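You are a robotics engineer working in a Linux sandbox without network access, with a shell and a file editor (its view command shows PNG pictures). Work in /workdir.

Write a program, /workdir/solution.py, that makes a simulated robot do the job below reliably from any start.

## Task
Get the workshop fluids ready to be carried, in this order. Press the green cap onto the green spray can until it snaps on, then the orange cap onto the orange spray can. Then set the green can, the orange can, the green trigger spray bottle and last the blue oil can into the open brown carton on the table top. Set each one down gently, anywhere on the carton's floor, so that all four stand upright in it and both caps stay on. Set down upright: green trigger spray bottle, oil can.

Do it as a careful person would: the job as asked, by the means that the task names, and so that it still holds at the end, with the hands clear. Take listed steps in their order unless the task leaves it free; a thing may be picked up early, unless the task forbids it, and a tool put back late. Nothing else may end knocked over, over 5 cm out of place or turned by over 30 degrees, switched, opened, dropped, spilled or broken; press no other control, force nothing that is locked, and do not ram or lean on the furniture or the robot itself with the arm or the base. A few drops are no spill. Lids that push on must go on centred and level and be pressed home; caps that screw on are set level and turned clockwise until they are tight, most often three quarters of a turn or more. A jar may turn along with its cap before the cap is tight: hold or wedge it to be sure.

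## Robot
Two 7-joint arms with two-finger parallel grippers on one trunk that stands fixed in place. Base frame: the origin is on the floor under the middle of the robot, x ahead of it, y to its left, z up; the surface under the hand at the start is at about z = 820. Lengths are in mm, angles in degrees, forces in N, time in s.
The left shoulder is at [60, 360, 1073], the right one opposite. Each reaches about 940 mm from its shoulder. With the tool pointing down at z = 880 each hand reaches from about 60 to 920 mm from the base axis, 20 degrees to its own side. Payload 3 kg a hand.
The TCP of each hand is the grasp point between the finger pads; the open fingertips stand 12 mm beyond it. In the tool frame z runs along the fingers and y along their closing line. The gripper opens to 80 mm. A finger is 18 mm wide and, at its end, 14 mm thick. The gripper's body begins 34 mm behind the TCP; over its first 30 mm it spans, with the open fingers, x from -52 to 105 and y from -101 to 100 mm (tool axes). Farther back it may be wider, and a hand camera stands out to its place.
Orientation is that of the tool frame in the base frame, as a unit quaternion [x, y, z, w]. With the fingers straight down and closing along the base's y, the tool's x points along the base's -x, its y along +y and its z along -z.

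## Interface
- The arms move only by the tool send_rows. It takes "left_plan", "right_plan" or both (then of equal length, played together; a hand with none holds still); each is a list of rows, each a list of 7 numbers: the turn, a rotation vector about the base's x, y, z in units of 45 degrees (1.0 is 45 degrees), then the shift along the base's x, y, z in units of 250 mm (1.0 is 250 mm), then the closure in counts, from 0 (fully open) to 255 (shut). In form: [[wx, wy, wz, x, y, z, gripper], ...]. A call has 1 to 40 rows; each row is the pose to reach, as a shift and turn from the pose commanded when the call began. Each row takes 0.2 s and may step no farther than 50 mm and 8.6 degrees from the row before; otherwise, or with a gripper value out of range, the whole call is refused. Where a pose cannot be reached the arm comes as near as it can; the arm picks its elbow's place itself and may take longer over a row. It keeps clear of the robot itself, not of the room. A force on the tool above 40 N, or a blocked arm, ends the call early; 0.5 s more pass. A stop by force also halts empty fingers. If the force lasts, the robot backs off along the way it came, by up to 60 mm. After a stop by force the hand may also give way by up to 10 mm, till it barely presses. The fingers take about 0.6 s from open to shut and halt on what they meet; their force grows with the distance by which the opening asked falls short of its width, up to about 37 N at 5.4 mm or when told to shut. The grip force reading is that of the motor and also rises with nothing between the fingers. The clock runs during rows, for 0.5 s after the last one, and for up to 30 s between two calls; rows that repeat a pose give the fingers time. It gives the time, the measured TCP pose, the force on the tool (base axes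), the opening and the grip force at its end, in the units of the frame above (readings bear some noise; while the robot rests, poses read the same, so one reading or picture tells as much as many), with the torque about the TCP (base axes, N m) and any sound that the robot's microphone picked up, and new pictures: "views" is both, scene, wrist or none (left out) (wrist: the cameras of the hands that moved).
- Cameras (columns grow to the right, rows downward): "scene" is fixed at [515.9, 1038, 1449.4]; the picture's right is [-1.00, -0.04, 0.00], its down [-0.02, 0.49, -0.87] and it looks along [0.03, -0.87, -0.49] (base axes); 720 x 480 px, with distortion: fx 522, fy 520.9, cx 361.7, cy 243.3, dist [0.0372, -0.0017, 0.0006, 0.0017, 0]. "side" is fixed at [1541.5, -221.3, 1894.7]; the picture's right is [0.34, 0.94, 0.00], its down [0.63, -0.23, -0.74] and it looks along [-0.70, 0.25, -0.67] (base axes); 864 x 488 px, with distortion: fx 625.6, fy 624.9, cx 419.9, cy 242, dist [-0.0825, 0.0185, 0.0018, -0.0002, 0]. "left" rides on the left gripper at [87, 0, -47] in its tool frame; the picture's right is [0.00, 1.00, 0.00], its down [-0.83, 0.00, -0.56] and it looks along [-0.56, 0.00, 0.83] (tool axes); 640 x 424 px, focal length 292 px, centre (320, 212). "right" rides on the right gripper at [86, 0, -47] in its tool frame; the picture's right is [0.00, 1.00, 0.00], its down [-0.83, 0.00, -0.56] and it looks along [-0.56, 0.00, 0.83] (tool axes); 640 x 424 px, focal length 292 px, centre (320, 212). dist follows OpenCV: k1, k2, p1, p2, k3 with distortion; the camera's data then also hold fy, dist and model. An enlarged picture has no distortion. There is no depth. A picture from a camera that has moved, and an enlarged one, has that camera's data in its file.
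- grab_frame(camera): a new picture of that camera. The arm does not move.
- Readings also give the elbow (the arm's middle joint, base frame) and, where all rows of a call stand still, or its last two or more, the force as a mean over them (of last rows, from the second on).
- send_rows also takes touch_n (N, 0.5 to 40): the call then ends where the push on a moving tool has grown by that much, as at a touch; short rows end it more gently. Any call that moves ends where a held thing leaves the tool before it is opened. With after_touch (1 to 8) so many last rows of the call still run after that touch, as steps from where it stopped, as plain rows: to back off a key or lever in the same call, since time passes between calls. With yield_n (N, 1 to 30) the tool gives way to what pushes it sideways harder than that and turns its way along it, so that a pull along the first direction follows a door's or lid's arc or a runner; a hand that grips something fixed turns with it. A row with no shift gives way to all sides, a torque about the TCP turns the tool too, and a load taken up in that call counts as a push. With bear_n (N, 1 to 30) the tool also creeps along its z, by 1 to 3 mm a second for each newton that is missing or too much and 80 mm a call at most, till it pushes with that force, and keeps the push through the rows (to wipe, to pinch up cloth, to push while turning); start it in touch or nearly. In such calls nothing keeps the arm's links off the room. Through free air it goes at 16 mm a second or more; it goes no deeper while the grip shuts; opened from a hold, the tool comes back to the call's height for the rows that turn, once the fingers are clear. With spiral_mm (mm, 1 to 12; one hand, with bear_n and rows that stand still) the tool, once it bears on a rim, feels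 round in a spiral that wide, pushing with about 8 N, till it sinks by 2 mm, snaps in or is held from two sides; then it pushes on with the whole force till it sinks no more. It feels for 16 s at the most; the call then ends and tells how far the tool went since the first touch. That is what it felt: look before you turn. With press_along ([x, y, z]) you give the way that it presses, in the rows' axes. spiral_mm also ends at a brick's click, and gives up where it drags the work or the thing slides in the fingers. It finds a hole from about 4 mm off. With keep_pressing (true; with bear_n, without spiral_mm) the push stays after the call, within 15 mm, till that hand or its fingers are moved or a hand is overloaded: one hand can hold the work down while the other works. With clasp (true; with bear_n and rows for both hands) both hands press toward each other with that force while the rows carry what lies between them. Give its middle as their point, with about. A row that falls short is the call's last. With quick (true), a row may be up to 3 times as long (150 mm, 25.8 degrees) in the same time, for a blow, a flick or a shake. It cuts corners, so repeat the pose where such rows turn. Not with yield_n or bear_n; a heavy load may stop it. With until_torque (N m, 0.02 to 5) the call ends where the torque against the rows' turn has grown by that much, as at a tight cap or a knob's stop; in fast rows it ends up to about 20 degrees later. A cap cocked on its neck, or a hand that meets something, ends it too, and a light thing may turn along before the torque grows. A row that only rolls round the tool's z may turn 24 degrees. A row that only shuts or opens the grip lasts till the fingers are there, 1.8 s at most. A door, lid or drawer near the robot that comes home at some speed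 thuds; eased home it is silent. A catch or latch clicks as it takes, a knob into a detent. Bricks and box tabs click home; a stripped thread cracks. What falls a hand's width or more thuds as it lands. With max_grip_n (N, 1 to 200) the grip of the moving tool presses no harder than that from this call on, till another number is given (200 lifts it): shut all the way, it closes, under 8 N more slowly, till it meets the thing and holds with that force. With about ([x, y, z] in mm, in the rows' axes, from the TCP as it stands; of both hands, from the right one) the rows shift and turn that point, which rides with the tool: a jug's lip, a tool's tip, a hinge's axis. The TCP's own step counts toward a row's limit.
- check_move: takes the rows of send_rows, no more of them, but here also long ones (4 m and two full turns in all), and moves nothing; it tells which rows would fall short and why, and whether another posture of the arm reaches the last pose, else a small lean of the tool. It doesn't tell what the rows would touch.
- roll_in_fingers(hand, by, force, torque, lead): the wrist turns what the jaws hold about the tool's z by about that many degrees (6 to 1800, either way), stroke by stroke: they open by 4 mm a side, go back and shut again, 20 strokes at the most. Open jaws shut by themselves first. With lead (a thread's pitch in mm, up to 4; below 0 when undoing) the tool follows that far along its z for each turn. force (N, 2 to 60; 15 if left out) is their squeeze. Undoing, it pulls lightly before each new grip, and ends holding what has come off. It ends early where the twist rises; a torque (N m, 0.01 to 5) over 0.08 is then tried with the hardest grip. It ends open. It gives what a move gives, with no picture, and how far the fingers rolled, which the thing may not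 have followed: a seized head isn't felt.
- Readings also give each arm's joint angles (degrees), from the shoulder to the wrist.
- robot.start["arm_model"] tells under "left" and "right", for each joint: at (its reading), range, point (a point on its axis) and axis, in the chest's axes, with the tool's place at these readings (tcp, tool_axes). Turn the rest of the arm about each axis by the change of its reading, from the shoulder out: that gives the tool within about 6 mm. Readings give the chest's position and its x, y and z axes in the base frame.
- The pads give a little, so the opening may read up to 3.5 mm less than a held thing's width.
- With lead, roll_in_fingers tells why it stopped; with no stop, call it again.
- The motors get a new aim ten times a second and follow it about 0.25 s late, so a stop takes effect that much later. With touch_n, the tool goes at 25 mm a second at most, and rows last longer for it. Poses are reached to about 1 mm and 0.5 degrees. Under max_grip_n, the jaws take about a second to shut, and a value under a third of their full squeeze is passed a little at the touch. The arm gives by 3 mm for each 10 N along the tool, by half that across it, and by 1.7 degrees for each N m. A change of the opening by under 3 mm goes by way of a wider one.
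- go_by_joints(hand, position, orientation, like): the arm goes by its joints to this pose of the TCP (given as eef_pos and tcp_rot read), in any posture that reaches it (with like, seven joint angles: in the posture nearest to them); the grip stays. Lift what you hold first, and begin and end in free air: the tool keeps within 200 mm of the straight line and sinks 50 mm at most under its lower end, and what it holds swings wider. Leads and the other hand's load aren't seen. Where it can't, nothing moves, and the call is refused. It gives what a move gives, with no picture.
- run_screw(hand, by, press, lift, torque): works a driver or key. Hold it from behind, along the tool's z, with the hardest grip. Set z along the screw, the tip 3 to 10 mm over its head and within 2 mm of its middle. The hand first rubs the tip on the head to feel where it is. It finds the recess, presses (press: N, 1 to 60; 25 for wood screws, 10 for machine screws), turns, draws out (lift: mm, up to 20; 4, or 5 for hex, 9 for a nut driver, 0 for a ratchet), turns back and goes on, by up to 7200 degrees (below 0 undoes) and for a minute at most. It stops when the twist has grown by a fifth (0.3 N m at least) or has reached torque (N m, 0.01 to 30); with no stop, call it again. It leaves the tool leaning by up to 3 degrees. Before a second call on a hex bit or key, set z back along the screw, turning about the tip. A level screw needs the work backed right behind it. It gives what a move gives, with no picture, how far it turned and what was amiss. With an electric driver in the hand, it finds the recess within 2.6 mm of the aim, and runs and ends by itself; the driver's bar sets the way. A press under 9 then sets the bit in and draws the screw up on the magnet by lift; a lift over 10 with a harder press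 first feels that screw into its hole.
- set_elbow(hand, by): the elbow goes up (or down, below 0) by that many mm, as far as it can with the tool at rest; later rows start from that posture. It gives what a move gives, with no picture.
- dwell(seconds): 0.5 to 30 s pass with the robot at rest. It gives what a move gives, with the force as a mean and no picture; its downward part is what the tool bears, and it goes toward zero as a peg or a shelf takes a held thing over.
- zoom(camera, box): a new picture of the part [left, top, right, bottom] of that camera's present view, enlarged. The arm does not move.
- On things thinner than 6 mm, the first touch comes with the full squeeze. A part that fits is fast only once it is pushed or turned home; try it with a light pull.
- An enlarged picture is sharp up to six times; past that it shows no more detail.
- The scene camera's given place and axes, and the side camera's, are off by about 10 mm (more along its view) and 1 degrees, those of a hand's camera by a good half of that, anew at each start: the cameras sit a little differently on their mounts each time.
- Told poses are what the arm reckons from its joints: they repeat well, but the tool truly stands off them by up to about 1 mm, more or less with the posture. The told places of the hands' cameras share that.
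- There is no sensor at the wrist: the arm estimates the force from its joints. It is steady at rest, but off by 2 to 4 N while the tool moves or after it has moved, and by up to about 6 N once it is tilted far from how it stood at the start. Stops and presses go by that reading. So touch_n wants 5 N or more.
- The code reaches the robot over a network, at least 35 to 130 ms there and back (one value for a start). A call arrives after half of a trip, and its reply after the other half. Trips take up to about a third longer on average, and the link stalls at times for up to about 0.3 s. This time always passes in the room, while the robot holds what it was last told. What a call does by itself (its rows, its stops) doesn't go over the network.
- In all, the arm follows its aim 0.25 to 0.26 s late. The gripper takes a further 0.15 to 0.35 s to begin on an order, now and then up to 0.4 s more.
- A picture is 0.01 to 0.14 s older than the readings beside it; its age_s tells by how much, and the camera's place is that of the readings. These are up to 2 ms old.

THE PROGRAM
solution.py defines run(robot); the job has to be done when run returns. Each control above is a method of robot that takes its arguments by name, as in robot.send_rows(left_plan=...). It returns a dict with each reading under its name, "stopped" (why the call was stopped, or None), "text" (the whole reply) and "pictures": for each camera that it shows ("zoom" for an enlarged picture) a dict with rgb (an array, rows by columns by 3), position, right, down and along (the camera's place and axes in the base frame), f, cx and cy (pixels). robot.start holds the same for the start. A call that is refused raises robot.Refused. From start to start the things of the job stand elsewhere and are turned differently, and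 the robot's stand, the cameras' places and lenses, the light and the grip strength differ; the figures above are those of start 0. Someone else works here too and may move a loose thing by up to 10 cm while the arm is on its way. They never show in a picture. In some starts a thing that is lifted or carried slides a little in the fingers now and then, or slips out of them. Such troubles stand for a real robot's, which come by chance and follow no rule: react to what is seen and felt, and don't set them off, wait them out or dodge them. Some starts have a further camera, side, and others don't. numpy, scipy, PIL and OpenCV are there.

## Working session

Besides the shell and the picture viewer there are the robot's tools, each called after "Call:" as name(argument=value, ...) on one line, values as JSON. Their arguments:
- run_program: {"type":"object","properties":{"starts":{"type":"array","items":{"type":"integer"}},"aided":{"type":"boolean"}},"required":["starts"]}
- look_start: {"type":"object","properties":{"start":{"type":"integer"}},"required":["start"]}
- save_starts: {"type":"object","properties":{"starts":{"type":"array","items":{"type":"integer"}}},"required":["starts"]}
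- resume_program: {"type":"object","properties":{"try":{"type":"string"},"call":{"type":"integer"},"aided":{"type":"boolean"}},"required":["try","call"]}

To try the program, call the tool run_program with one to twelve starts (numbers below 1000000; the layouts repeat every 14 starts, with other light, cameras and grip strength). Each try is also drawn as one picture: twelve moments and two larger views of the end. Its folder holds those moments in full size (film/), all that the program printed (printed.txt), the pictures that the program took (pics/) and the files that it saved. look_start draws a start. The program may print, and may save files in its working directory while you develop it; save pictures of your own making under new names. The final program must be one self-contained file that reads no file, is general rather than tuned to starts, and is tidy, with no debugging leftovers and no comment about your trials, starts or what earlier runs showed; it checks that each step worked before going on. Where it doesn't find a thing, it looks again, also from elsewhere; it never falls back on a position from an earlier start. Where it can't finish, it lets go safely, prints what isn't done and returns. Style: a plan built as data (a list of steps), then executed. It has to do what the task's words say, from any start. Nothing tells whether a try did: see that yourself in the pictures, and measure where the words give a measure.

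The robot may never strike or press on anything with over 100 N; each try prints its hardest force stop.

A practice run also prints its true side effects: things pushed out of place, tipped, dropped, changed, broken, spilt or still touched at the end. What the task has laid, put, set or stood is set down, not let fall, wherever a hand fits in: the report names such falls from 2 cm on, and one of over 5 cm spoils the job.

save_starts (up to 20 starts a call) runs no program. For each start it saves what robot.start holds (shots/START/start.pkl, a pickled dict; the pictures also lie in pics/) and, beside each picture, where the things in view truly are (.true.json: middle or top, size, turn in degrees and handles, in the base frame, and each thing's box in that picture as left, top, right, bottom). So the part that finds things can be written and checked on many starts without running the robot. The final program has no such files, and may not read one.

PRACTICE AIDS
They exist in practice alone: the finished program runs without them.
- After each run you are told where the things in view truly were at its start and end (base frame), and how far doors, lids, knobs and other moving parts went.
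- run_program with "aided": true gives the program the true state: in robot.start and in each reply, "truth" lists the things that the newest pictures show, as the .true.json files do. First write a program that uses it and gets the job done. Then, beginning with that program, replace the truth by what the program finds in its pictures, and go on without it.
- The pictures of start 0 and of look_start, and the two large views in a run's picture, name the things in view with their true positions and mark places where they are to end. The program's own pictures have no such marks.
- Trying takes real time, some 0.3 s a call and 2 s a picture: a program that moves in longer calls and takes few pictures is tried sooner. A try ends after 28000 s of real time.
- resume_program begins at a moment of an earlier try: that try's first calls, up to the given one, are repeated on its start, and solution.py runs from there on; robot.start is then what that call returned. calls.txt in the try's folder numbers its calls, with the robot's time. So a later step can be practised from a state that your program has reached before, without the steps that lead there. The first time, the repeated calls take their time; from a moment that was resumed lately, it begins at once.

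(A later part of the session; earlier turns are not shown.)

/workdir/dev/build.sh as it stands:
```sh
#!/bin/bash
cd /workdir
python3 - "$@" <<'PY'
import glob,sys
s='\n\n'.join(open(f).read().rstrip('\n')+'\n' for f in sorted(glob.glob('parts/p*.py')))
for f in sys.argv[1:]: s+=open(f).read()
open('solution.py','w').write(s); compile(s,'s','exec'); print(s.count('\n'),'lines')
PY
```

Call:
resume_program(try="029_start109", call=110)

```text
start 109: the program ran to its end; ended at 185 s after 4 calls; force stops 0; side effects: can/cap is still touched; picture: runs/033_start109/film.png
truly, at the start (base frame, mm): chain lube can middle [412.0, -426.0, 901.0], turned 161.0 degrees; brake cleaner can middle [798.0, 169.0, 901.0], turned -41.0 degrees; empty brake carton middle [614.0, -143.0, 865.0], turned 45.0 degrees; spray bottle middle [510.0, 142.0, 932.0], turned 0.0 degrees; oil can middle [399.0, -56.0, 913.0], turned -38.0 degrees; spray bottle trigger middle [479.0, 142.0, 1000.0], turned to -0.0 degrees (shut 0.0, open 20.0); lid middle [696.0, 201.0, 843.0], turned -135.0 degrees; slide gauge middle [696.0, -309.0, 826.0], turned -135.0 degrees; parts brush middle [580.0, -495.0, 837.0], turned -125.0 degrees; sliding jaw middle [752.0, -278.0, 828.0], slid to 0.0 (shut 0.0, open 125.0); sponge middle [743.0, -502.0, 836.0]
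truly, at the end (base frame, mm): chain lube can middle [413.0, -426.0, 1019.0], turned 161.0 degrees; brake cleaner can middle [799.0, 169.0, 901.0], turned -41.0 degrees; empty brake carton middle [614.0, -143.0, 865.0], turned 45.0 degrees; spray bottle middle [510.0, 142.0, 932.0], turned 0.0 degrees; oil can middle [399.0, -56.0, 913.0], turned -38.0 degrees; lid middle [412.0, -426.0, 1091.0], turned -160.0 degrees; parts brush middle [580.0, -495.0, 837.0], turned -125.0 degrees; slide gauge middle [696.0, -309.0, 826.0], turned -135.0 degrees; grip paste tin middle [679.0, -622.0, 833.0], turned -135.0 degrees; spray bottle trigger middle [479.0, 142.0, 1000.0], turned to -0.0 degrees (shut 0.0, open 20.0); sponge middle [743.0, -502.0, 836.0]
truly, parts that move: spray bottle trigger turns from 0 (shut) to 20 (open) degrees: -0 at the start, -0 to -0 on the way, -0 at the end; sliding jaw slides from 0 (shut) to 125 (open) mm: 0 at the start, 0 to 0 on the way, 0 at the end
970 65.1 8.2  | 1000 65.1 8.0  | 1088 65.1 8.5  | 1088 65.1 7.7  |
```

Call:
resume_program(try="029_start99", call=111)

```text
start 99: the program ran to its end; ended at 213 s after 4 calls; force stops 0; side effects: spray is still touched; picture: runs/034_start99/film.png
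truly, at the start (base frame, mm): chain lube can middle [625.0, -455.0, 901.0], turned -115.0 degrees; brake cleaner can middle [444.0, 406.0, 901.0], turned 177.0 degrees; empty brake carton middle [640.0, -60.0, 865.0], turned -90.0 degrees; spray bottle middle [418.0, 60.0, 932.0], turned 158.0 degrees; oil can middle [417.0, -93.0, 913.0], turned -22.0 degrees; spray bottle trigger middle [446.0, 49.0, 1000.0], turned to -0.0 degrees (shut 0.0, open 20.0); lid middle [460.0, -310.0, 843.0], turned -90.0 degrees; lid middle [450.0, 190.0, 843.0], turned -90.0 degrees; thru axle middle [760.0, 233.0, 864.0], turned -41.0 degrees
truly, at the end (base frame, mm): chain lube can middle [690.0, -89.0, 904.0], turned -76.0 degrees; brake cleaner can middle [589.0, 50.0, 904.0], turned 143.0 degrees; empty brake carton middle [640.0, -60.0, 865.0], turned -90.0 degrees; spray bottle middle [418.0, 60.0, 1051.0], turned 158.0 degrees; oil can middle [417.0, -93.0, 913.0], turned -22.0 degrees; spray bottle trigger middle [447.0, 49.0, 1118.0], turned to -0.0 degrees (shut 0.0, open 20.0); lid middle [589.0, 50.0, 976.0], turned -165.0 degrees; lid middle [690.0, -89.0, 976.0], turned -69.0 degrees
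truly, parts that move: spray bottle trigger turns from 0 (shut) to 20 (open) degrees: -0 at the start, -0 to -0 on the way, -0 at the end
1017 23.9 8.9  | 1047 23.9 9.0  | 1135 23.9 8.8  | 1135 23.9 8.4  |
```

Call:
resume_program(try="023_start98", call=76)

```text
start 98: the program ran to its end; ended at 139 s after 4 calls; force stops 0; side effects: can tipped; can was dropped, not set down; picture: runs/035_start98/film.png
truly, at the start (base frame, mm): chain lube can middle [792.0, -263.0, 901.0], turned 49.0 degrees; brake cleaner can middle [670.0, 584.0, 901.0], turned -109.0 degrees; empty brake carton middle [790.0, 94.0, 865.0], turned -90.0 degrees; spray bottle middle [550.0, 215.0, 932.0], turned -99.0 degrees; oil can middle [516.0, 69.0, 913.0], turned -179.0 degrees; spray bottle trigger middle [555.0, 246.0, 1000.0], turned to -0.0 degrees (shut 0.0, open 20.0); lid middle [610.0, -156.0, 843.0], turned -90.0 degrees; lid middle [600.0, 344.0, 843.0], turned -90.0 degrees
truly, at the end (base frame, mm): chain lube can middle [687.0, -138.0, 853.0], turned 42.0 degrees; brake cleaner can middle [670.0, 584.0, 901.0], turned -108.0 degrees; empty brake carton middle [790.0, 94.0, 865.0], turned -90.0 degrees; spray bottle middle [550.0, 215.0, 932.0], turned -99.0 degrees; oil can middle [516.0, 69.0, 913.0], turned -179.0 degrees; lid middle [638.0, -85.0, 853.0], turned -138.0 degrees; parts brush middle [1010.0, -390.0, 837.0], turned -80.0 degrees; spray bottle trigger middle [555.0, 246.0, 1000.0], turned to -0.0 degrees (shut 0.0, open 20.0); lid middle [670.0, 584.0, 973.0], turned -105.0 degrees; slide gauge middle [961.0, -16.0, 826.0], turned -90.0 degrees; sponge middle [1130.0, -280.0, 836.0]; sliding jaw middle [978.0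, 45.0, 828.0], slid to 0.0 (shut 0.0, open 125.0)
truly, parts that move: spray bottle trigger turns from 0 (shut) to 20 (open) degrees: -0 at the start, -0 to -0 on the way, -0 at the end; sliding jaw slides from 0 (shut) to 125 (open) mm: 0 at the start, 0 to 0 on the way, 0 at the end; red rebound knob turns from 0 (shut) to 180 (open) degrees: 0 at the start, 0 to 0 on the way, 0 at the end
980 65.8 8.3  | 1009 65.8 8.2  | 1098 48.3 0.1 stopped in row 5 (right hand): the held thing left the tool; heard: thud | 1098 16.1 0.0  |
```

Call:
resume_program(try="024_start62", call=93)

```text
start 62: the program ran to its end; ended at 167 s after 4 calls; force stops 0; side effects: can tipped; can was dropped, not set down; picture: runs/036_start62/film.png
truly, at the start (base frame, mm): chain lube can middle [673.0, -381.0, 901.0], turned 89.0 degrees; brake cleaner can middle [519.0, 395.0, 901.0], turned 4.0 degrees; empty brake carton middle [590.0, 9.0, 865.0], turned -90.0 degrees; spray bottle middle [333.0, 101.0, 932.0], turned -73.0 degrees; oil can middle [321.0, -85.0, 913.0], turned 159.0 degrees; spray bottle trigger middle [324.0, 130.0, 1000.0], turned to -0.0 degrees (shut 0.0, open 20.0); lid middle [410.0, -241.0, 843.0], turned -90.0 degrees; lid middle [400.0, 259.0, 843.0], turned -90.0 degrees; thru axle middle [710.0, 283.0, 864.0], turned -41.0 degrees
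truly, at the end (base frame, mm): chain lube can middle [639.0, -104.0, 904.0], turned 117.0 degrees; brake cleaner can middle [511.0, 266.0, 853.0], turned 3.0 degrees; empty brake carton middle [590.0, 9.0, 865.0], turned -90.0 degrees; spray bottle middle [333.0, 101.0, 932.0], turned -73.0 degrees; oil can middle [321.0, -85.0, 913.0], turned 159.0 degrees; folded tyre middle [648.0, 548.0, 857.0], turned -91.0 degrees; lid middle [515.0, 194.0, 853.0], turned -177.0 degrees; thru axle middle [710.0, 283.0, 864.0], turned -41.0 degrees; spray bottle trigger middle [324.0, 130.0, 1000.0], turned to -0.0 degrees (shut 0.0, open 20.0); large brake rotor middle [824.0, 549.0, 826.0], turned -30.0 degrees
truly, parts that move: spray bottle trigger turns from 0 (shut) to 20 (open) degrees: -0 at the start, -0 to -0 on the way, -0 at the end; red rebound knob turns from 0 (shut) to 180 (open) degrees: 0 at the start, 0 to 0 on the way, 0 at the end; sliding jaw slides from 0 (shut) to 125 (open) mm: -0 at the start, -0 to -0 on the way, -0 at the end
969 65.9 9.9  | 1000 65.9 10.2  | 1088 62.8 0.1  heard: thud | 1087 32.0 0.0  |
```

```bash
cd /workdir/dev; ./build.sh; cmp ../solution.py ../runs/029_start110/solution.py && echo identical; cat > t52.py <<'E'
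import sys,glob,cv2,numpy as np
ims=[]
for d in sorted(glob.glob(f'/workdir/runs/{sys.argv[1]}_start*'),key=lambda d:int(d.split('start')[-1])):
    f=sorted(glob.glob(d+'/film/*'))[-1]; im=cv2.resize(cv2.imread(f),(420,280),interpolation=cv2.INTER_AREA)
    cv2.putText(im,d.split('start')[-1],(5,25),0,0.8,(0,255,255),2); ims.append(im)
while len(ims)%4: ims.append(0*ims[0])
cv2.imwrite('/workdir/dev/m1.png',np.vstack([np.hstack(ims[i:i+4]) for i in range(0,len(ims),4)]))
E
ls ../runs/029_start110/film; python3 t52.py 029
```

```text
1814 lines
identical
00_0s.png
01_33s.png
02_49s.png
03_72s.png
04_89s.png
05_105s.png
06_126s.png
07_151s.png
08_180s.png
09_228s.png
10_273s.png
11_312s.png
```

View /workdir/dev/m1.png

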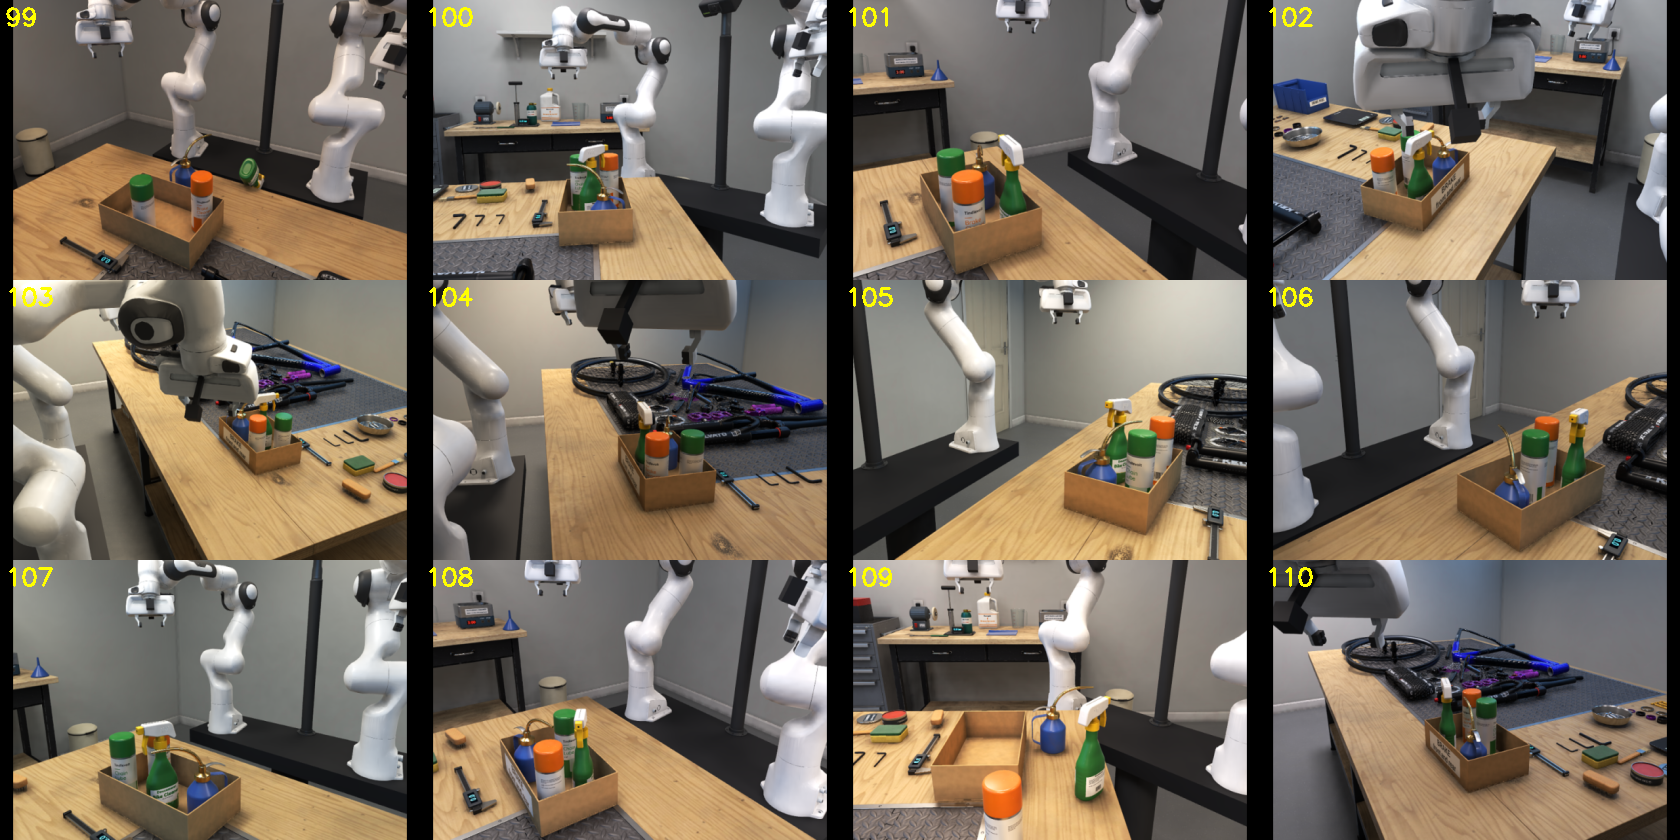

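```bash
cd /workdir/dev; python3 - <<'E'
import glob,cv2,numpy as np
rows=[]
for s in (102,107):
    fs=sorted(glob.glob(f'/workdir/runs/029_start{s}/pics/*.png'))[-10:]
    rows.append(np.hstack([cv2.imread(fs[k]) for k in (0,2)]))
cv2.imwrite('m1.png',np.vstack(rows))
E
```

```text
(no output)
```

View /workdir/dev/m1.png

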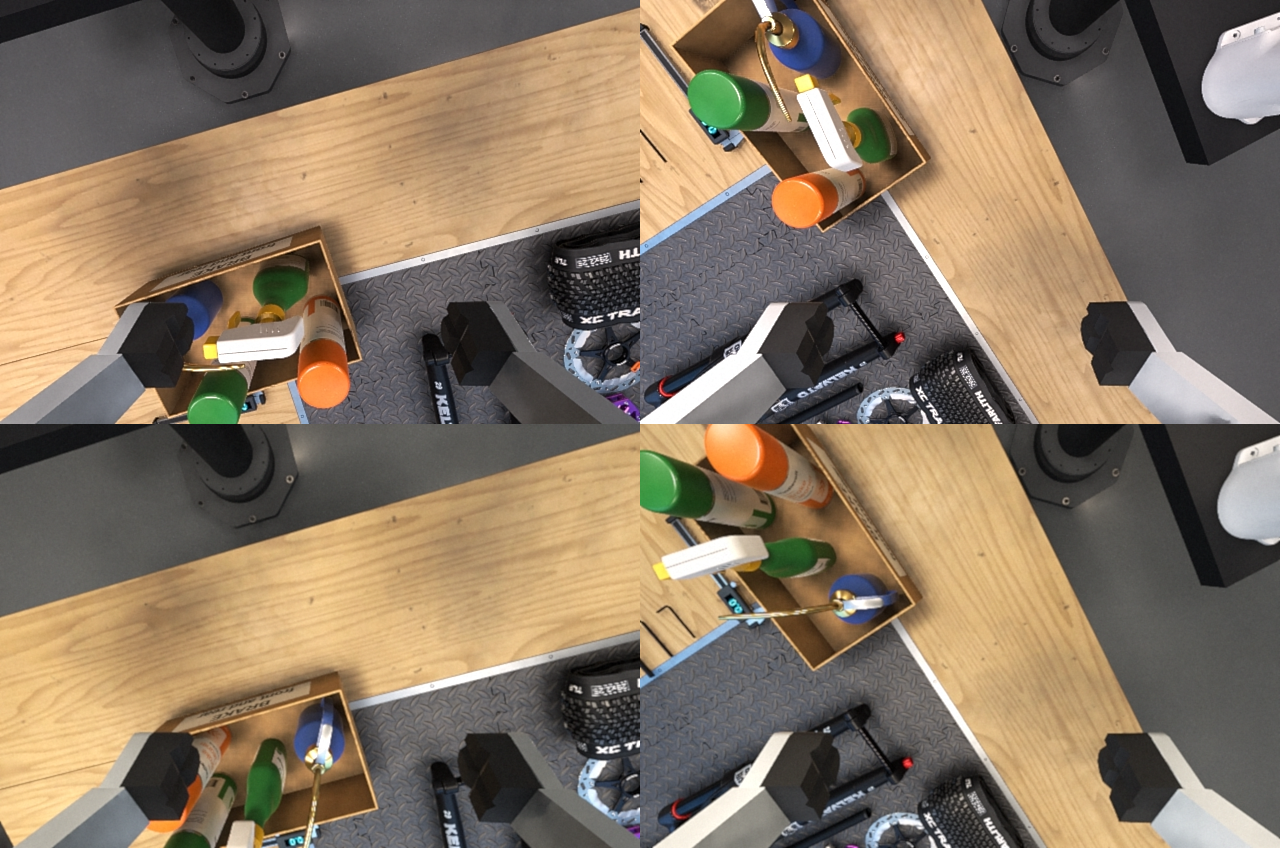

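Call:
run_program(starts=[111,112,113,114,115,116,117,118,119,120,121,122])

```text
start 111: the program ran to its end; ended at 298 s after 176 calls; force stops 0; side effects: none; picture: runs/037_start111/film.png
truly, at the start (base frame, mm): chain lube can middle [827.0, -302.0, 901.0], turned -38.0 degrees; brake cleaner can middle [635.0, 447.0, 901.0], turned 164.0 degrees; empty brake carton middle [786.0, -47.0, 865.0], turned -79.0 degrees; spray bottle middle [683.0, 323.0, 932.0], turned -103.0 degrees; oil can middle [523.0, 95.0, 913.0], turned 6.0 degrees; spray bottle trigger middle [690.0, 353.0, 1000.0], turned to -0.0 degrees (shut 0.0, open 20.0); lid middle [600.0, 282.0, 843.0], turned -90.0 degrees; lid middle [610.0, -218.0, 843.0], turned -90.0 degrees
truly, at the end (base frame, mm): chain lube can middle [844.0, -90.0, 904.0], turned 24.0 degrees; brake cleaner can middle [811.0, 72.0, 904.0], turned 165.0 degrees; empty brake carton middle [786.0, -47.0, 865.0], turned -79.0 degrees; spray bottle middle [719.0, 12.0, 935.0], turned -79.0 degrees; oil can middle [770.0, -109.0, 916.0], turned -108.0 degrees
truly, parts that move: spray bottle trigger turns from 0 (shut) to 20 (open) degrees: -0 at the start, -0 to -0 on the way, -0 at the end; sliding jaw slides from 0 (shut) to 125 (open) mm: 0 at the start, 0 to 0 on the way, 0 at the end; red rebound knob turns from 0 (shut) to 180 (open) degrees: 0 at the start, 0 to 0 on the way, 0 at the end
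done: press the green cap onto the green can
done: press the orange cap onto the orange can
done: set the green can into the carton
done: set the orange can into the carton
done: set the spray bottle into the carton
done: set the oil can into the carton

start 112: the program ran to its end; ended at 312 s after 174 calls; force stops 0; side effects: none; picture: runs/037_start112/film.png
truly, at the start (base frame, mm): chain lube can middle [792.0, -263.0, 901.0], turned 49.0 degrees; brake cleaner can middle [670.0, 584.0, 901.0], turned -109.0 degrees; empty brake carton middle [790.0, 94.0, 865.0], turned -90.0 degrees; spray bottle middle [550.0, 215.0, 932.0], turned -99.0 degrees; oil can middle [516.0, 69.0, 913.0], turned -179.0 degrees; spray bottle trigger middle [555.0, 246.0, 1000.0], turned to -0.0 degrees (shut 0.0, open 20.0); lid middle [610.0, -156.0, 843.0], turned -90.0 degrees; lid middle [600.0, 344.0, 843.0], turned -90.0 degrees
truly, at the end (base frame, mm): chain lube can middle [844.0, -18.0, 904.0], turned 9.0 degrees; brake cleaner can middle [740.0, -11.0, 904.0], turned -127.0 degrees; empty brake carton middle [790.0, 94.0, 865.0], turned -90.0 degrees; spray bottle middle [823.0, 96.0, 935.0], turned 164.0 degrees; oil can middle [794.0, 184.0, 916.0], turned 150.0 degrees
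truly, parts that move: spray bottle trigger turns from 0 (shut) to 20 (open) degrees: -0 at the start, -0 to -0 on the way, -0 at the end; sliding jaw slides from 0 (shut) to 125 (open) mm: 0 at the start, 0 to 0 on the way, 0 at the end; red rebound knob turns from 0 (shut) to 180 (open) degrees: 0 at the start, 0 to 0 on the way, 0 at the end
done: press the green cap onto the green can
done: press the orange cap onto the orange can
done: set the green can into the carton
done: set the orange can into the carton
done: set the spray bottle into the carton
done: set the oil can into the carton

start 113: the program ran to its end; ended at 307 s after 170 calls; force stops 0; side effects: none; picture: runs/037_start113/film.png
truly, at the start (base frame, mm): chain lube can middle [625.0, -455.0, 901.0], turned -115.0 degrees; brake cleaner can middle [444.0, 406.0, 901.0], turned 177.0 degrees; empty brake carton middle [640.0, -60.0, 865.0], turned -90.0 degrees; spray bottle middle [418.0, 60.0, 932.0], turned 158.0 degrees; oil can middle [417.0, -93.0, 913.0], turned -22.0 degrees; spray bottle trigger middle [446.0, 49.0, 1000.0], turned to -0.0 degrees (shut 0.0, open 20.0); lid middle [460.0, -310.0, 843.0], turned -90.0 degrees; lid middle [450.0, 190.0, 843.0], turned -90.0 degrees
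truly, at the end (base frame, mm): chain lube can middle [689.0, -91.0, 904.0], turned -76.0 degrees; brake cleaner can middle [590.0, 52.0, 904.0], turned 142.0 degrees; empty brake carton middle [640.0, -60.0, 865.0], turned -90.0 degrees; spray bottle middle [687.0, 34.0, 935.0], turned -75.0 degrees; oil can middle [607.0, -111.0, 916.0], turned -105.0 degrees
truly, parts that move: spray bottle trigger turns from 0 (shut) to 20 (open) degrees: -0 at the start, -0 to -0 on the way, -0 at the end; red rebound knob turns from 0 (shut) to 180 (open) degrees: 0 at the start, 0 to 0 on the way, 0 at the end; sliding jaw slides from 0 (shut) to 125 (open) mm: 0 at the start, 0 to 0 on the way, 0 at the end
done: press the green cap onto the green can
done: press the orange cap onto the orange can
done: set the green can into the carton
done: set the orange can into the carton
done: set the spray bottle into the carton
done: set the oil can into the carton

start 114: the program ran to its end; ended at 290 s after 175 calls; force stops 0; side effects: none; picture: runs/037_start114/film.png
truly, at the start (base frame, mm): chain lube can middle [401.0, -332.0, 901.0], turned 118.0 degrees; brake cleaner can middle [742.0, 191.0, 901.0], turned -26.0 degrees; empty brake carton middle [655.0, -55.0, 865.0], turned -135.0 degrees; spray bottle middle [590.0, 230.0, 932.0], turned -52.0 degrees; oil can middle [453.0, 109.0, 913.0], turned 53.0 degrees; spray bottle trigger middle [571.0, 254.0, 1000.0], turned to -0.0 degrees (shut 0.0, open 20.0); slide gauge middle [709.0, -228.0, 826.0], turned -135.0 degrees; sliding jaw middle [764.0, -197.0, 828.0], slid to 0.0 (shut 0.0, open 125.0); parts brush middle [580.0, -495.0, 837.0], turned -125.0 degrees; lid middle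 [362.0, -79.0, 843.0], turned -135.0 degrees
truly, at the end (base frame, mm): chain lube can middle [611.0, -166.0, 904.0], turned 127.0 degrees; brake cleaner can middle [540.0, -96.0, 904.0], turned -36.0 degrees; empty brake carton middle [655.0, -55.0, 865.0], turned -135.0 degrees; spray bottle middle [654.0, -59.0, 935.0], turned -16.0 degrees; oil can middle [721.0, 5.0, 916.0], turned 106.0 degrees; parts brush middle [580.0, -495.0, 837.0], turned -125.0 degrees
truly, parts that move: spray bottle trigger turns from 0 (shut) to 20 (open) degrees: -0 at the start, -0 to -0 on the way, -0 at the end; sliding jaw slides from 0 (shut) to 125 (open) mm: 0 at the start, 0 to 0 on the way, 0 at the end; red rebound knob turns from 0 (shut) to 180 (open) degrees: 0 at the start, 0 to 0 on the way, 0 at the end
done: press the green cap onto the green can
done: press the orange cap onto the orange can
done: set the green can into the carton
done: set the orange can into the carton
done: set the spray bottle into the carton
done: set the oil can into the carton

start 115: the program ran to its end; ended at 300 s after 178 calls; force stops 0; side effects: none; picture: runs/037_start115/film.png
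truly, at the start (base frame, mm): chain lube can middle [813.0, -285.0, 901.0], turned -106.0 degrees; brake cleaner can middle [696.0, 334.0, 901.0], turned -170.0 degrees; empty brake carton middle [766.0, 0.0, 865.0], turned -90.0 degrees; spray bottle middle [572.0, 78.0, 932.0], turned -127.0 degrees; oil can middle [536.0, -90.0, 913.0], turned -90.0 degrees; spray bottle trigger middle [591.0, 102.0, 1000.0], turned to -0.0 degrees (shut 0.0, open 20.0); lid middle [586.0, -250.0, 843.0], turned -90.0 degrees; lid middle [576.0, 250.0, 843.0], turned -90.0 degrees
truly, at the end (base frame, mm): chain lube can middle [820.0, -30.0, 904.0], turned -120.0 degrees; brake cleaner can middle [814.0, 110.0, 904.0], turned -163.0 degrees; empty brake carton middle [766.0, 0.0, 865.0], turned -90.0 degrees; spray bottle middle [709.0, 75.0, 935.0], turned -91.0 degrees; oil can middle [740.0, -36.0, 916.0], turned -120.0 degrees
truly, parts that move: spray bottle trigger turns from 0 (shut) to 20 (open) degrees: -0 at the start, -0 to -0 on the way, -0 at the end; sliding jaw slides from 0 (shut) to 125 (open) mm: 0 at the start, 0 to 0 on the way, 0 at the end; red rebound knob turns from 0 (shut) to 180 (open) degrees: 0 at the start, 0 to 0 on the way, 0 at the end
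done: press the green cap onto the green can
done: press the orange cap onto the orange can
done: set the green can into the carton
done: set the orange can into the carton
done: set the spray bottle into the carton
done: set the oil can into the carton

start 116: the program ran to its end; ended at 306 s after 177 calls; force stops 0; side effects: none; picture: runs/037_start116/film.png
truly, at the start (base frame, mm): chain lube can middle [834.0, -351.0, 901.0], turned -30.0 degrees; brake cleaner can middle [639.0, 378.0, 901.0], turned -176.0 degrees; empty brake carton middle [757.0, 34.0, 865.0], turned -87.0 degrees; spray bottle middle [532.0, 152.0, 932.0], turned 177.0 degrees; oil can middle [513.0, -77.0, 913.0], turned -122.0 degrees; spray bottle trigger middle [562.0, 151.0, 1000.0], turned to -0.0 degrees (shut 0.0, open 20.0); lid middle [570.0, -250.0, 843.0], turned -90.0 degrees; lid middle [560.0, 250.0, 843.0], turned -90.0 degrees
truly, at the end (base frame, mm): chain lube can middle [808.0, 9.0, 904.0], turned 39.0 degrees; brake cleaner can middle [800.0, 150.0, 904.0], turned 108.0 degrees; empty brake carton middle [757.0, 34.0, 865.0], turned -87.0 degrees; spray bottle middle [698.0, 97.0, 935.0], turned 78.0 degrees; oil can middle [734.0, -4.0, 916.0], turned -117.0 degrees
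truly, parts that move: spray bottle trigger turns from 0 (shut) to 20 (open) degrees: -0 at the start, -0 to -0 on the way, -0 at the end; sliding jaw slides from 0 (shut) to 125 (open) mm: 0 at the start, 0 to 0 on the way, 0 at the end; red rebound knob turns from 0 (shut) to 180 (open) degrees: 0 at the start, 0 to 0 on the way, 0 at the end
done: press the green cap onto the green can
done: press the orange cap onto the orange can
done: set the green can into the carton
done: set the orange can into the carton
done: set the spray bottle into the carton
done: set the oil can into the carton

start 117: the program ran to its end; ended at 299 s after 176 calls; force stops 0; side effects: none; picture: runs/037_start117/film.png
truly, at the start (base frame, mm): chain lube can middle [743.0, -397.0, 901.0], turned -109.0 degrees; brake cleaner can middle [667.0, 369.0, 901.0], turned 95.0 degrees; empty brake carton middle [809.0, 0.0, 865.0], turned -90.0 degrees; spray bottle middle [461.0, 231.0, 932.0], turned -133.0 degrees; oil can middle [598.0, 34.0, 913.0], turned 55.0 degrees; spray bottle trigger middle [482.0, 253.0, 1000.0], turned to -0.0 degrees (shut 0.0, open 20.0); lid middle [619.0, 250.0, 843.0], turned -90.0 degrees; lid middle [629.0, -250.0, 843.0], turned -90.0 degrees
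truly, at the end (base frame, mm): chain lube can middle [855.0, -112.0, 904.0], turned -139.0 degrees; brake cleaner can middle [756.0, -79.0, 904.0], turned 121.0 degrees; empty brake carton middle [809.0, 0.0, 865.0], turned -90.0 degrees; spray bottle middle [841.0, -1.0, 935.0], turned 165.0 degrees; oil can middle [813.0, 90.0, 916.0], turned 150.0 degrees
truly, parts that move: spray bottle trigger turns from 0 (shut) to 20 (open) degrees: -0 at the start, -0 to -0 on the way, -0 at the end; red rebound knob turns from 0 (shut) to 180 (open) degrees: 0 at the start, 0 to 0 on the way, 0 at the end; sliding jaw slides from 0 (shut) to 125 (open) mm: 0 at the start, 0 to 0 on the way, 0 at the end
done: press the green cap onto the green can
done: press the orange cap onto the orange can
done: set the green can into the carton
done: set the orange can into the carton
done: set the spray bottle into the carton
done: set the oil can into the carton

start 118: the program ran to its end; ended at 283 s after 171 calls; force stops 0; side effects: none; picture: runs/037_start118/film.png
truly, at the start (base frame, mm): chain lube can middle [673.0, -381.0, 901.0], turned 89.0 degrees; brake cleaner can middle [519.0, 395.0, 901.0], turned 4.0 degrees; empty brake carton middle [590.0, 9.0, 865.0], turned -90.0 degrees; spray bottle middle [333.0, 101.0, 932.0], turned -73.0 degrees; oil can middle [321.0, -85.0, 913.0], turned 159.0 degrees; thru axle middle [710.0, 283.0, 864.0], turned -41.0 degrees; red rebound knob middle [687.0, 360.0, 839.0], turned to 0.0 degrees (shut 0.0, open 180.0); spray bottle trigger middle [324.0, 130.0, 1000.0], turned to -0.0 degrees (shut 0.0, open 20.0); lid middle [410.0, -241.0, 843.0], turned -90.0 degrees; lid middle [400.0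, 259.0, 843.0], turned -90.0 degrees
truly, at the end (base frame, mm): chain lube can middle [637.0, -98.0, 904.0], turned 118.0 degrees; brake cleaner can middle [540.0, -99.0, 904.0], turned -32.0 degrees; empty brake carton middle [590.0, 9.0, 865.0], turned -90.0 degrees; spray bottle middle [536.0, 12.0, 935.0], turned -91.0 degrees; oil can middle [627.0, 58.0, 916.0], turned 76.0 degrees
truly, parts that move: red rebound knob turns from 0 (shut) to 180 (open) degrees: 0 at the start, 0 to 0 on the way, 0 at the end; spray bottle trigger turns from 0 (shut) to 20 (open) degrees: -0 at the start, -0 to -0 on the way, -0 at the end; sliding jaw slides from 0 (shut) to 125 (open) mm: -0 at the start, -0 to -0 on the way, -0 at the end
done: press the green cap onto the green can
done: press the orange cap onto the orange can
done: set the green can into the carton
done: set the orange can into the carton
done: set the spray bottle into the carton
done: set the oil can into the carton

start 119: the program ran to its end; ended at 301 s after 175 calls; force stops 0; side effects: none; picture: runs/037_start119/film.png
truly, at the start (base frame, mm): chain lube can middle [782.0, -325.0, 901.0], turned -70.0 degrees; brake cleaner can middle [715.0, 305.0, 901.0], turned -95.0 degrees; empty brake carton middle [771.0, 48.0, 865.0], turned -96.0 degrees; spray bottle middle [600.0, 196.0, 932.0], turned 77.0 degrees; oil can middle [526.0, 24.0, 913.0], turned -48.0 degrees; spray bottle trigger middle [593.0, 166.0, 1000.0], turned to -0.0 degrees (shut 0.0, open 20.0); lid middle [600.0, 309.0, 843.0], turned -90.0 degrees; lid middle [610.0, -191.0, 843.0], turned -90.0 degrees
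truly, at the end (base frame, mm): chain lube can middle [812.0, -11.0, 904.0], turned -6.0 degrees; brake cleaner can middle [837.0, 152.0, 904.0], turned -122.0 degrees; empty brake carton middle [771.0, 48.0, 865.0], turned -96.0 degrees; spray bottle middle [727.0, 101.0, 935.0], turned 68.0 degrees; oil can middle [737.0, -5.0, 916.0], turned -126.0 degrees
truly, parts that move: spray bottle trigger turns from 0 (shut) to 20 (open) degrees: -0 at the start, -0 to -0 on the way, -0 at the end; sliding jaw slides from 0 (shut) to 125 (open) mm: 0 at the start, 0 to 0 on the way, 0 at the end; red rebound knob turns from 0 (shut) to 180 (open) degrees: 0 at the start, 0 to 0 on the way, 0 at the end
done: press the green cap onto the green can
done: press the orange cap onto the orange can
done: set the green can into the carton
done: set the orange can into the carton
done: set the spray bottle into the carton
done: set the oil can into the carton

start 120: the program ran to its end; ended at 298 s after 178 calls; force stops 0; side effects: none; picture: runs/037_start120/film.png
truly, at the start (base frame, mm): chain lube can middle [628.0, -323.0, 901.0], turned -148.0 degrees; brake cleaner can middle [539.0, 222.0, 901.0], turned -178.0 degrees; empty brake carton middle [616.0, -1.0, 865.0], turned -101.0 degrees; spray bottle middle [393.0, 107.0, 932.0], turned 136.0 degrees; oil can middle [394.0, -61.0, 913.0], turned 96.0 degrees; spray bottle trigger middle [415.0, 86.0, 1000.0], turned to -0.0 degrees (shut 0.0, open 20.0); lid middle [460.0, -245.0, 843.0], turned -90.0 degrees; lid middle [450.0, 255.0, 843.0], turned -90.0 degrees; thru axle middle [760.0, 333.0, 864.0], turned -41.0 degrees; red rebound knob middle [737.0, 410.0, 839.0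], turned to 0.0 degrees (shut 0.0, open 180.0)
truly, at the end (base frame, mm): chain lube can middle [616.0, 0.0, 904.0], turned -119.0 degrees; brake cleaner can middle [586.0, 115.0, 904.0], turned 157.0 degrees; empty brake carton middle [616.0, -1.0, 865.0], turned -101.0 degrees; spray bottle middle [687.0, 76.0, 935.0], turned 79.0 degrees; oil can middle [597.0, -86.0, 916.0], turned -41.0 degrees
truly, parts that move: spray bottle trigger turns from 0 (shut) to 20 (open) degrees: -0 at the start, -0 to -0 on the way, -0 at the end; red rebound knob turns from 0 (shut) to 180 (open) degrees: 0 at the start, 0 to 0 on the way, 0 at the end; sliding jaw slides from 0 (shut) to 125 (open) mm: 0 at the start, 0 to 0 on the way, 0 at the end
done: press the green cap onto the green can
done: press the orange cap onto the orange can
done: set the green can into the carton
done: set the orange can into the carton
done: set the spray bottle into the carton
done: set the oil can into the carton

start 121: the program ran to its end; ended at 312 s after 178 calls; force stops 0; side effects: none; picture: runs/037_start121/film.png
truly, at the start (base frame, mm): chain lube can middle [823.0, -388.0, 901.0], turned 94.0 degrees; brake cleaner can middle [698.0, 429.0, 901.0], turned -83.0 degrees; empty brake carton middle [792.0, 40.0, 865.0], turned -88.0 degrees; spray bottle middle [524.0, 166.0, 932.0], turned -18.0 degrees; oil can middle [578.0, -20.0, 913.0], turned 89.0 degrees; spray bottle trigger middle [495.0, 176.0, 1000.0], turned to -0.0 degrees (shut 0.0, open 20.0); lid middle [600.0, 335.0, 843.0], turned -90.0 degrees; lid middle [610.0, -165.0, 843.0], turned -90.0 degrees
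truly, at the end (base frame, mm): chain lube can middle [846.0, -71.0, 904.0], turned 150.0 degrees; brake cleaner can middle [744.0, -43.0, 904.0], turned -151.0 degrees; empty brake carton middle [792.0, 40.0, 865.0], turned -88.0 degrees; spray bottle middle [823.0, 40.0, 935.0], turned 166.0 degrees; oil can middle [793.0, 128.0, 916.0], turned 152.0 degrees
truly, parts that move: spray bottle trigger turns from 0 (shut) to 20 (open) degrees: -0 at the start, -0 to -0 on the way, -0 at the end; sliding jaw slides from 0 (shut) to 125 (open) mm: -0 at the start, -0 to -0 on the way, -0 at the end; red rebound knob turns from 0 (shut) to 180 (open) degrees: 0 at the start, 0 to 0 on the way, 0 at the end
done: press the green cap onto the green can
done: press the orange cap onto the orange can
done: set the green can into the carton
done: set the orange can into the carton
done: set the spray bottle into the carton
done: set the oil can into the carton

start 122: the program ran to its end; ended at 312 s after 180 calls; force stops 0; side effects: none; picture: runs/037_start122/film.png
truly, at the start (base frame, mm): chain lube can middle [659.0, -475.0, 901.0], turned 149.0 degrees; brake cleaner can middle [543.0, 415.0, 901.0], turned 65.0 degrees; empty brake carton middle [639.0, 5.0, 865.0], turned 87.0 degrees; spray bottle middle [388.0, 122.0, 932.0], turned 180.0 degrees; oil can middle [363.0, -52.0, 913.0], turned -9.0 degrees; lid middle [469.0, -250.0, 843.0], turned -90.0 degrees; spray bottle trigger middle [419.0, 122.0, 1000.0], turned to -0.0 degrees (shut 0.0, open 20.0); thru axle middle [710.0, 383.0, 864.0], turned -41.0 degrees; lid middle [459.0, 250.0, 843.0], turned -90.0 degrees
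truly, at the end (base frame, mm): chain lube can middle [589.0, -21.0, 904.0], turned -173.0 degrees; brake cleaner can middle [697.0, 117.0, 904.0], turned 42.0 degrees; empty brake carton middle [639.0, 5.0, 865.0], turned 87.0 degrees; spray bottle middle [600.0, 103.0, 935.0], turned -108.0 degrees; oil can middle [673.0, -50.0, 916.0], turned -78.0 degrees
truly, parts that move: spray bottle trigger turns from 0 (shut) to 20 (open) degrees: -0 at the start, -0 to -0 on the way, -0 at the end; red rebound knob turns from 0 (shut) to 180 (open) degrees: 0 at the start, 0 to 0 on the way, 0 at the end; sliding jaw slides from 0 (shut) to 125 (open) mm: 0 at the start, 0 to 0 on the way, 0 at the end
done: press the green cap onto the green can
done: press the orange cap onto the orange can
done: set the green can into the carton
done: set the orange can into the carton
done: set the spray bottle into the carton
done: set the oil can into the carton
```

```bash
cd /workdir/dev; python3 - <<'E'
import glob,cv2,numpy as np
ims=[]
for s in range(111,123):
    fs=sorted(glob.glob(f'/workdir/runs/037_start{s}/pics/*.png'))[-10:]
    def score(f):
        h=cv2.cvtColor(cv2.imread(f),cv2.COLOR_BGR2HSV); H,S=h[...,0],h[...,1]
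        return min(((H>2)&(H<14)&(S>170)).sum(),((H>45)&(H<80)&(S>120)).sum()/2,((H>105)&(H<122)&(S>120)&(S<200)).sum()*2)
    im=cv2.resize(cv2.imread(max(fs[:6],key=score)),(448,297),interpolation=cv2.INTER_AREA); cv2.putText(im,str(s),(5,25),0,0.8,(0,255,255),2); ims.append(im)
cv2.imwrite('m2.png',np.vstack([np.hstack(ims[i:i+4]) for i in range(0,12,4)]))
E
python3 t52.py 037; cmp ../solution.py ../runs/037_start122/solution.py && echo identical; grep -nE 'open\(|pickle|truth|import |print\(' ../solution.py
```

```text
identical
8:import itertools
9:from collections import namedtuple
10:from contextlib import suppress
11:from dataclasses import dataclass, field, replace
12:from functools import cached_property
14:import cv2
15:import numpy as np
16:from scipy.optimize import least_squares
17:from scipy.spatial import ConvexHull
18:from scipy.spatial.transform import Rotation
1553:                print("trouble:", trouble)
1563:                print("trouble:", trouble)
1565:            print("not done:", step.words)
1571:            print("done:", step.words)
1739:    def lower_and_open(self):
```

View /workdir/dev/m2.png

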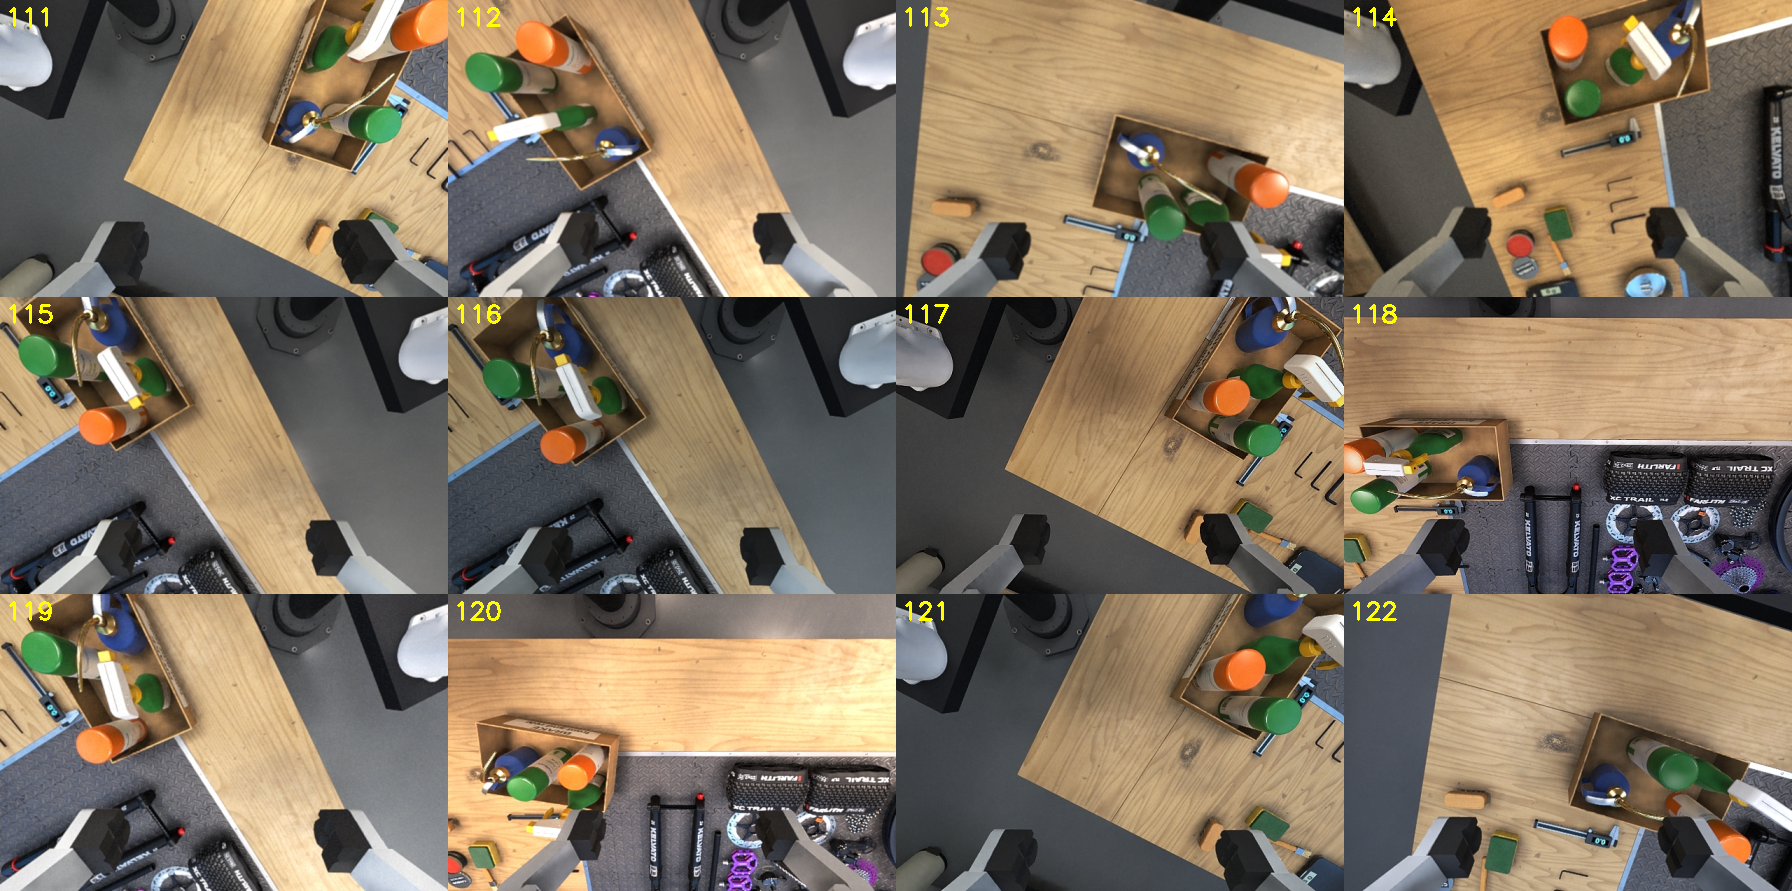

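View /workdir/dev/m1.png

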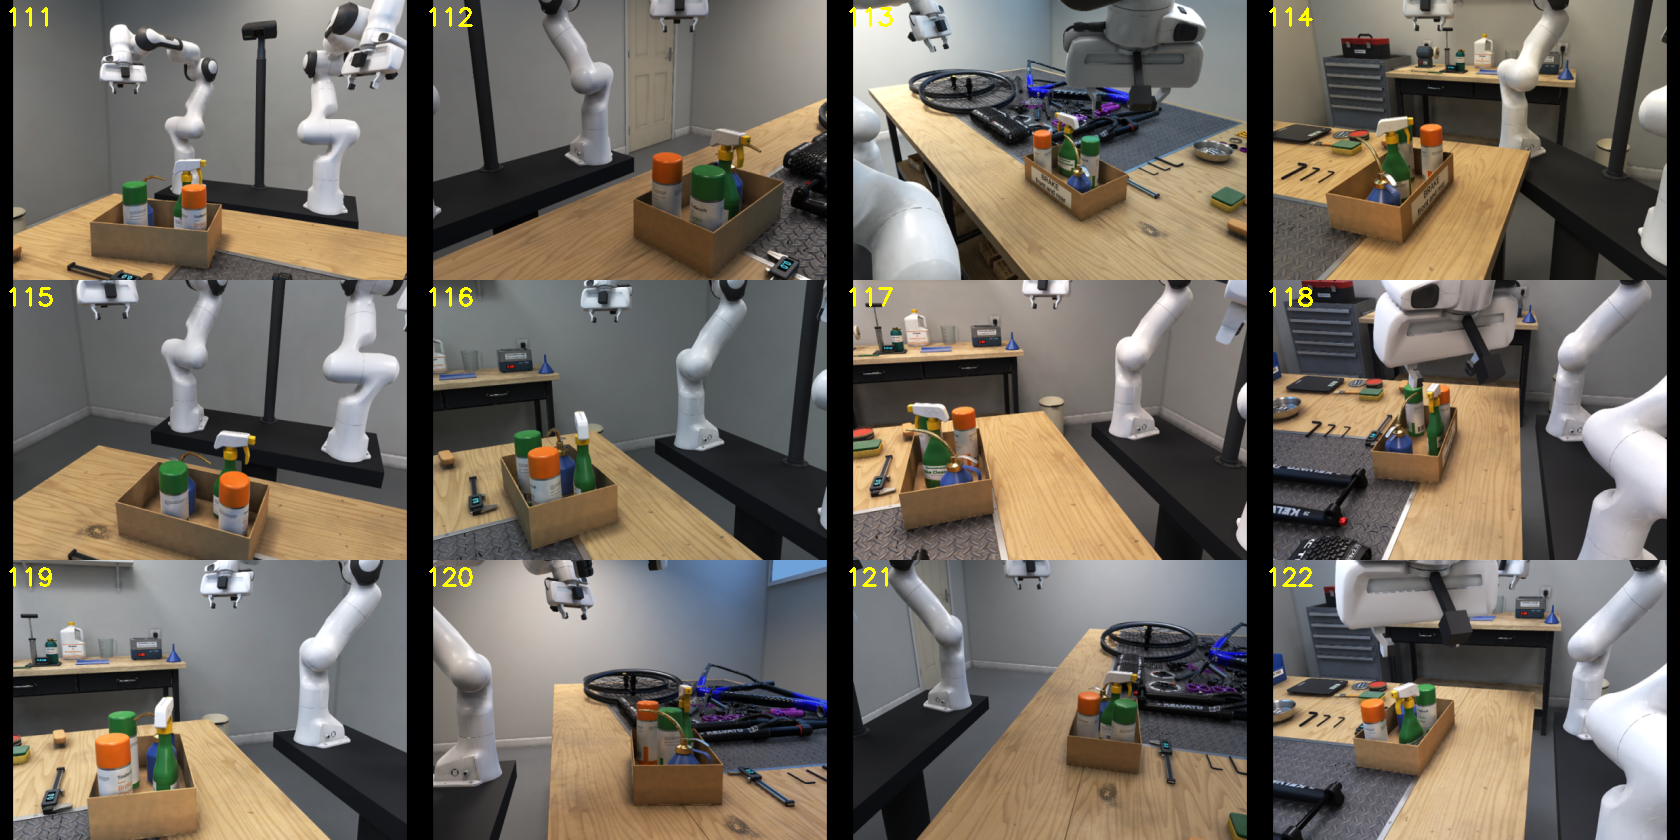

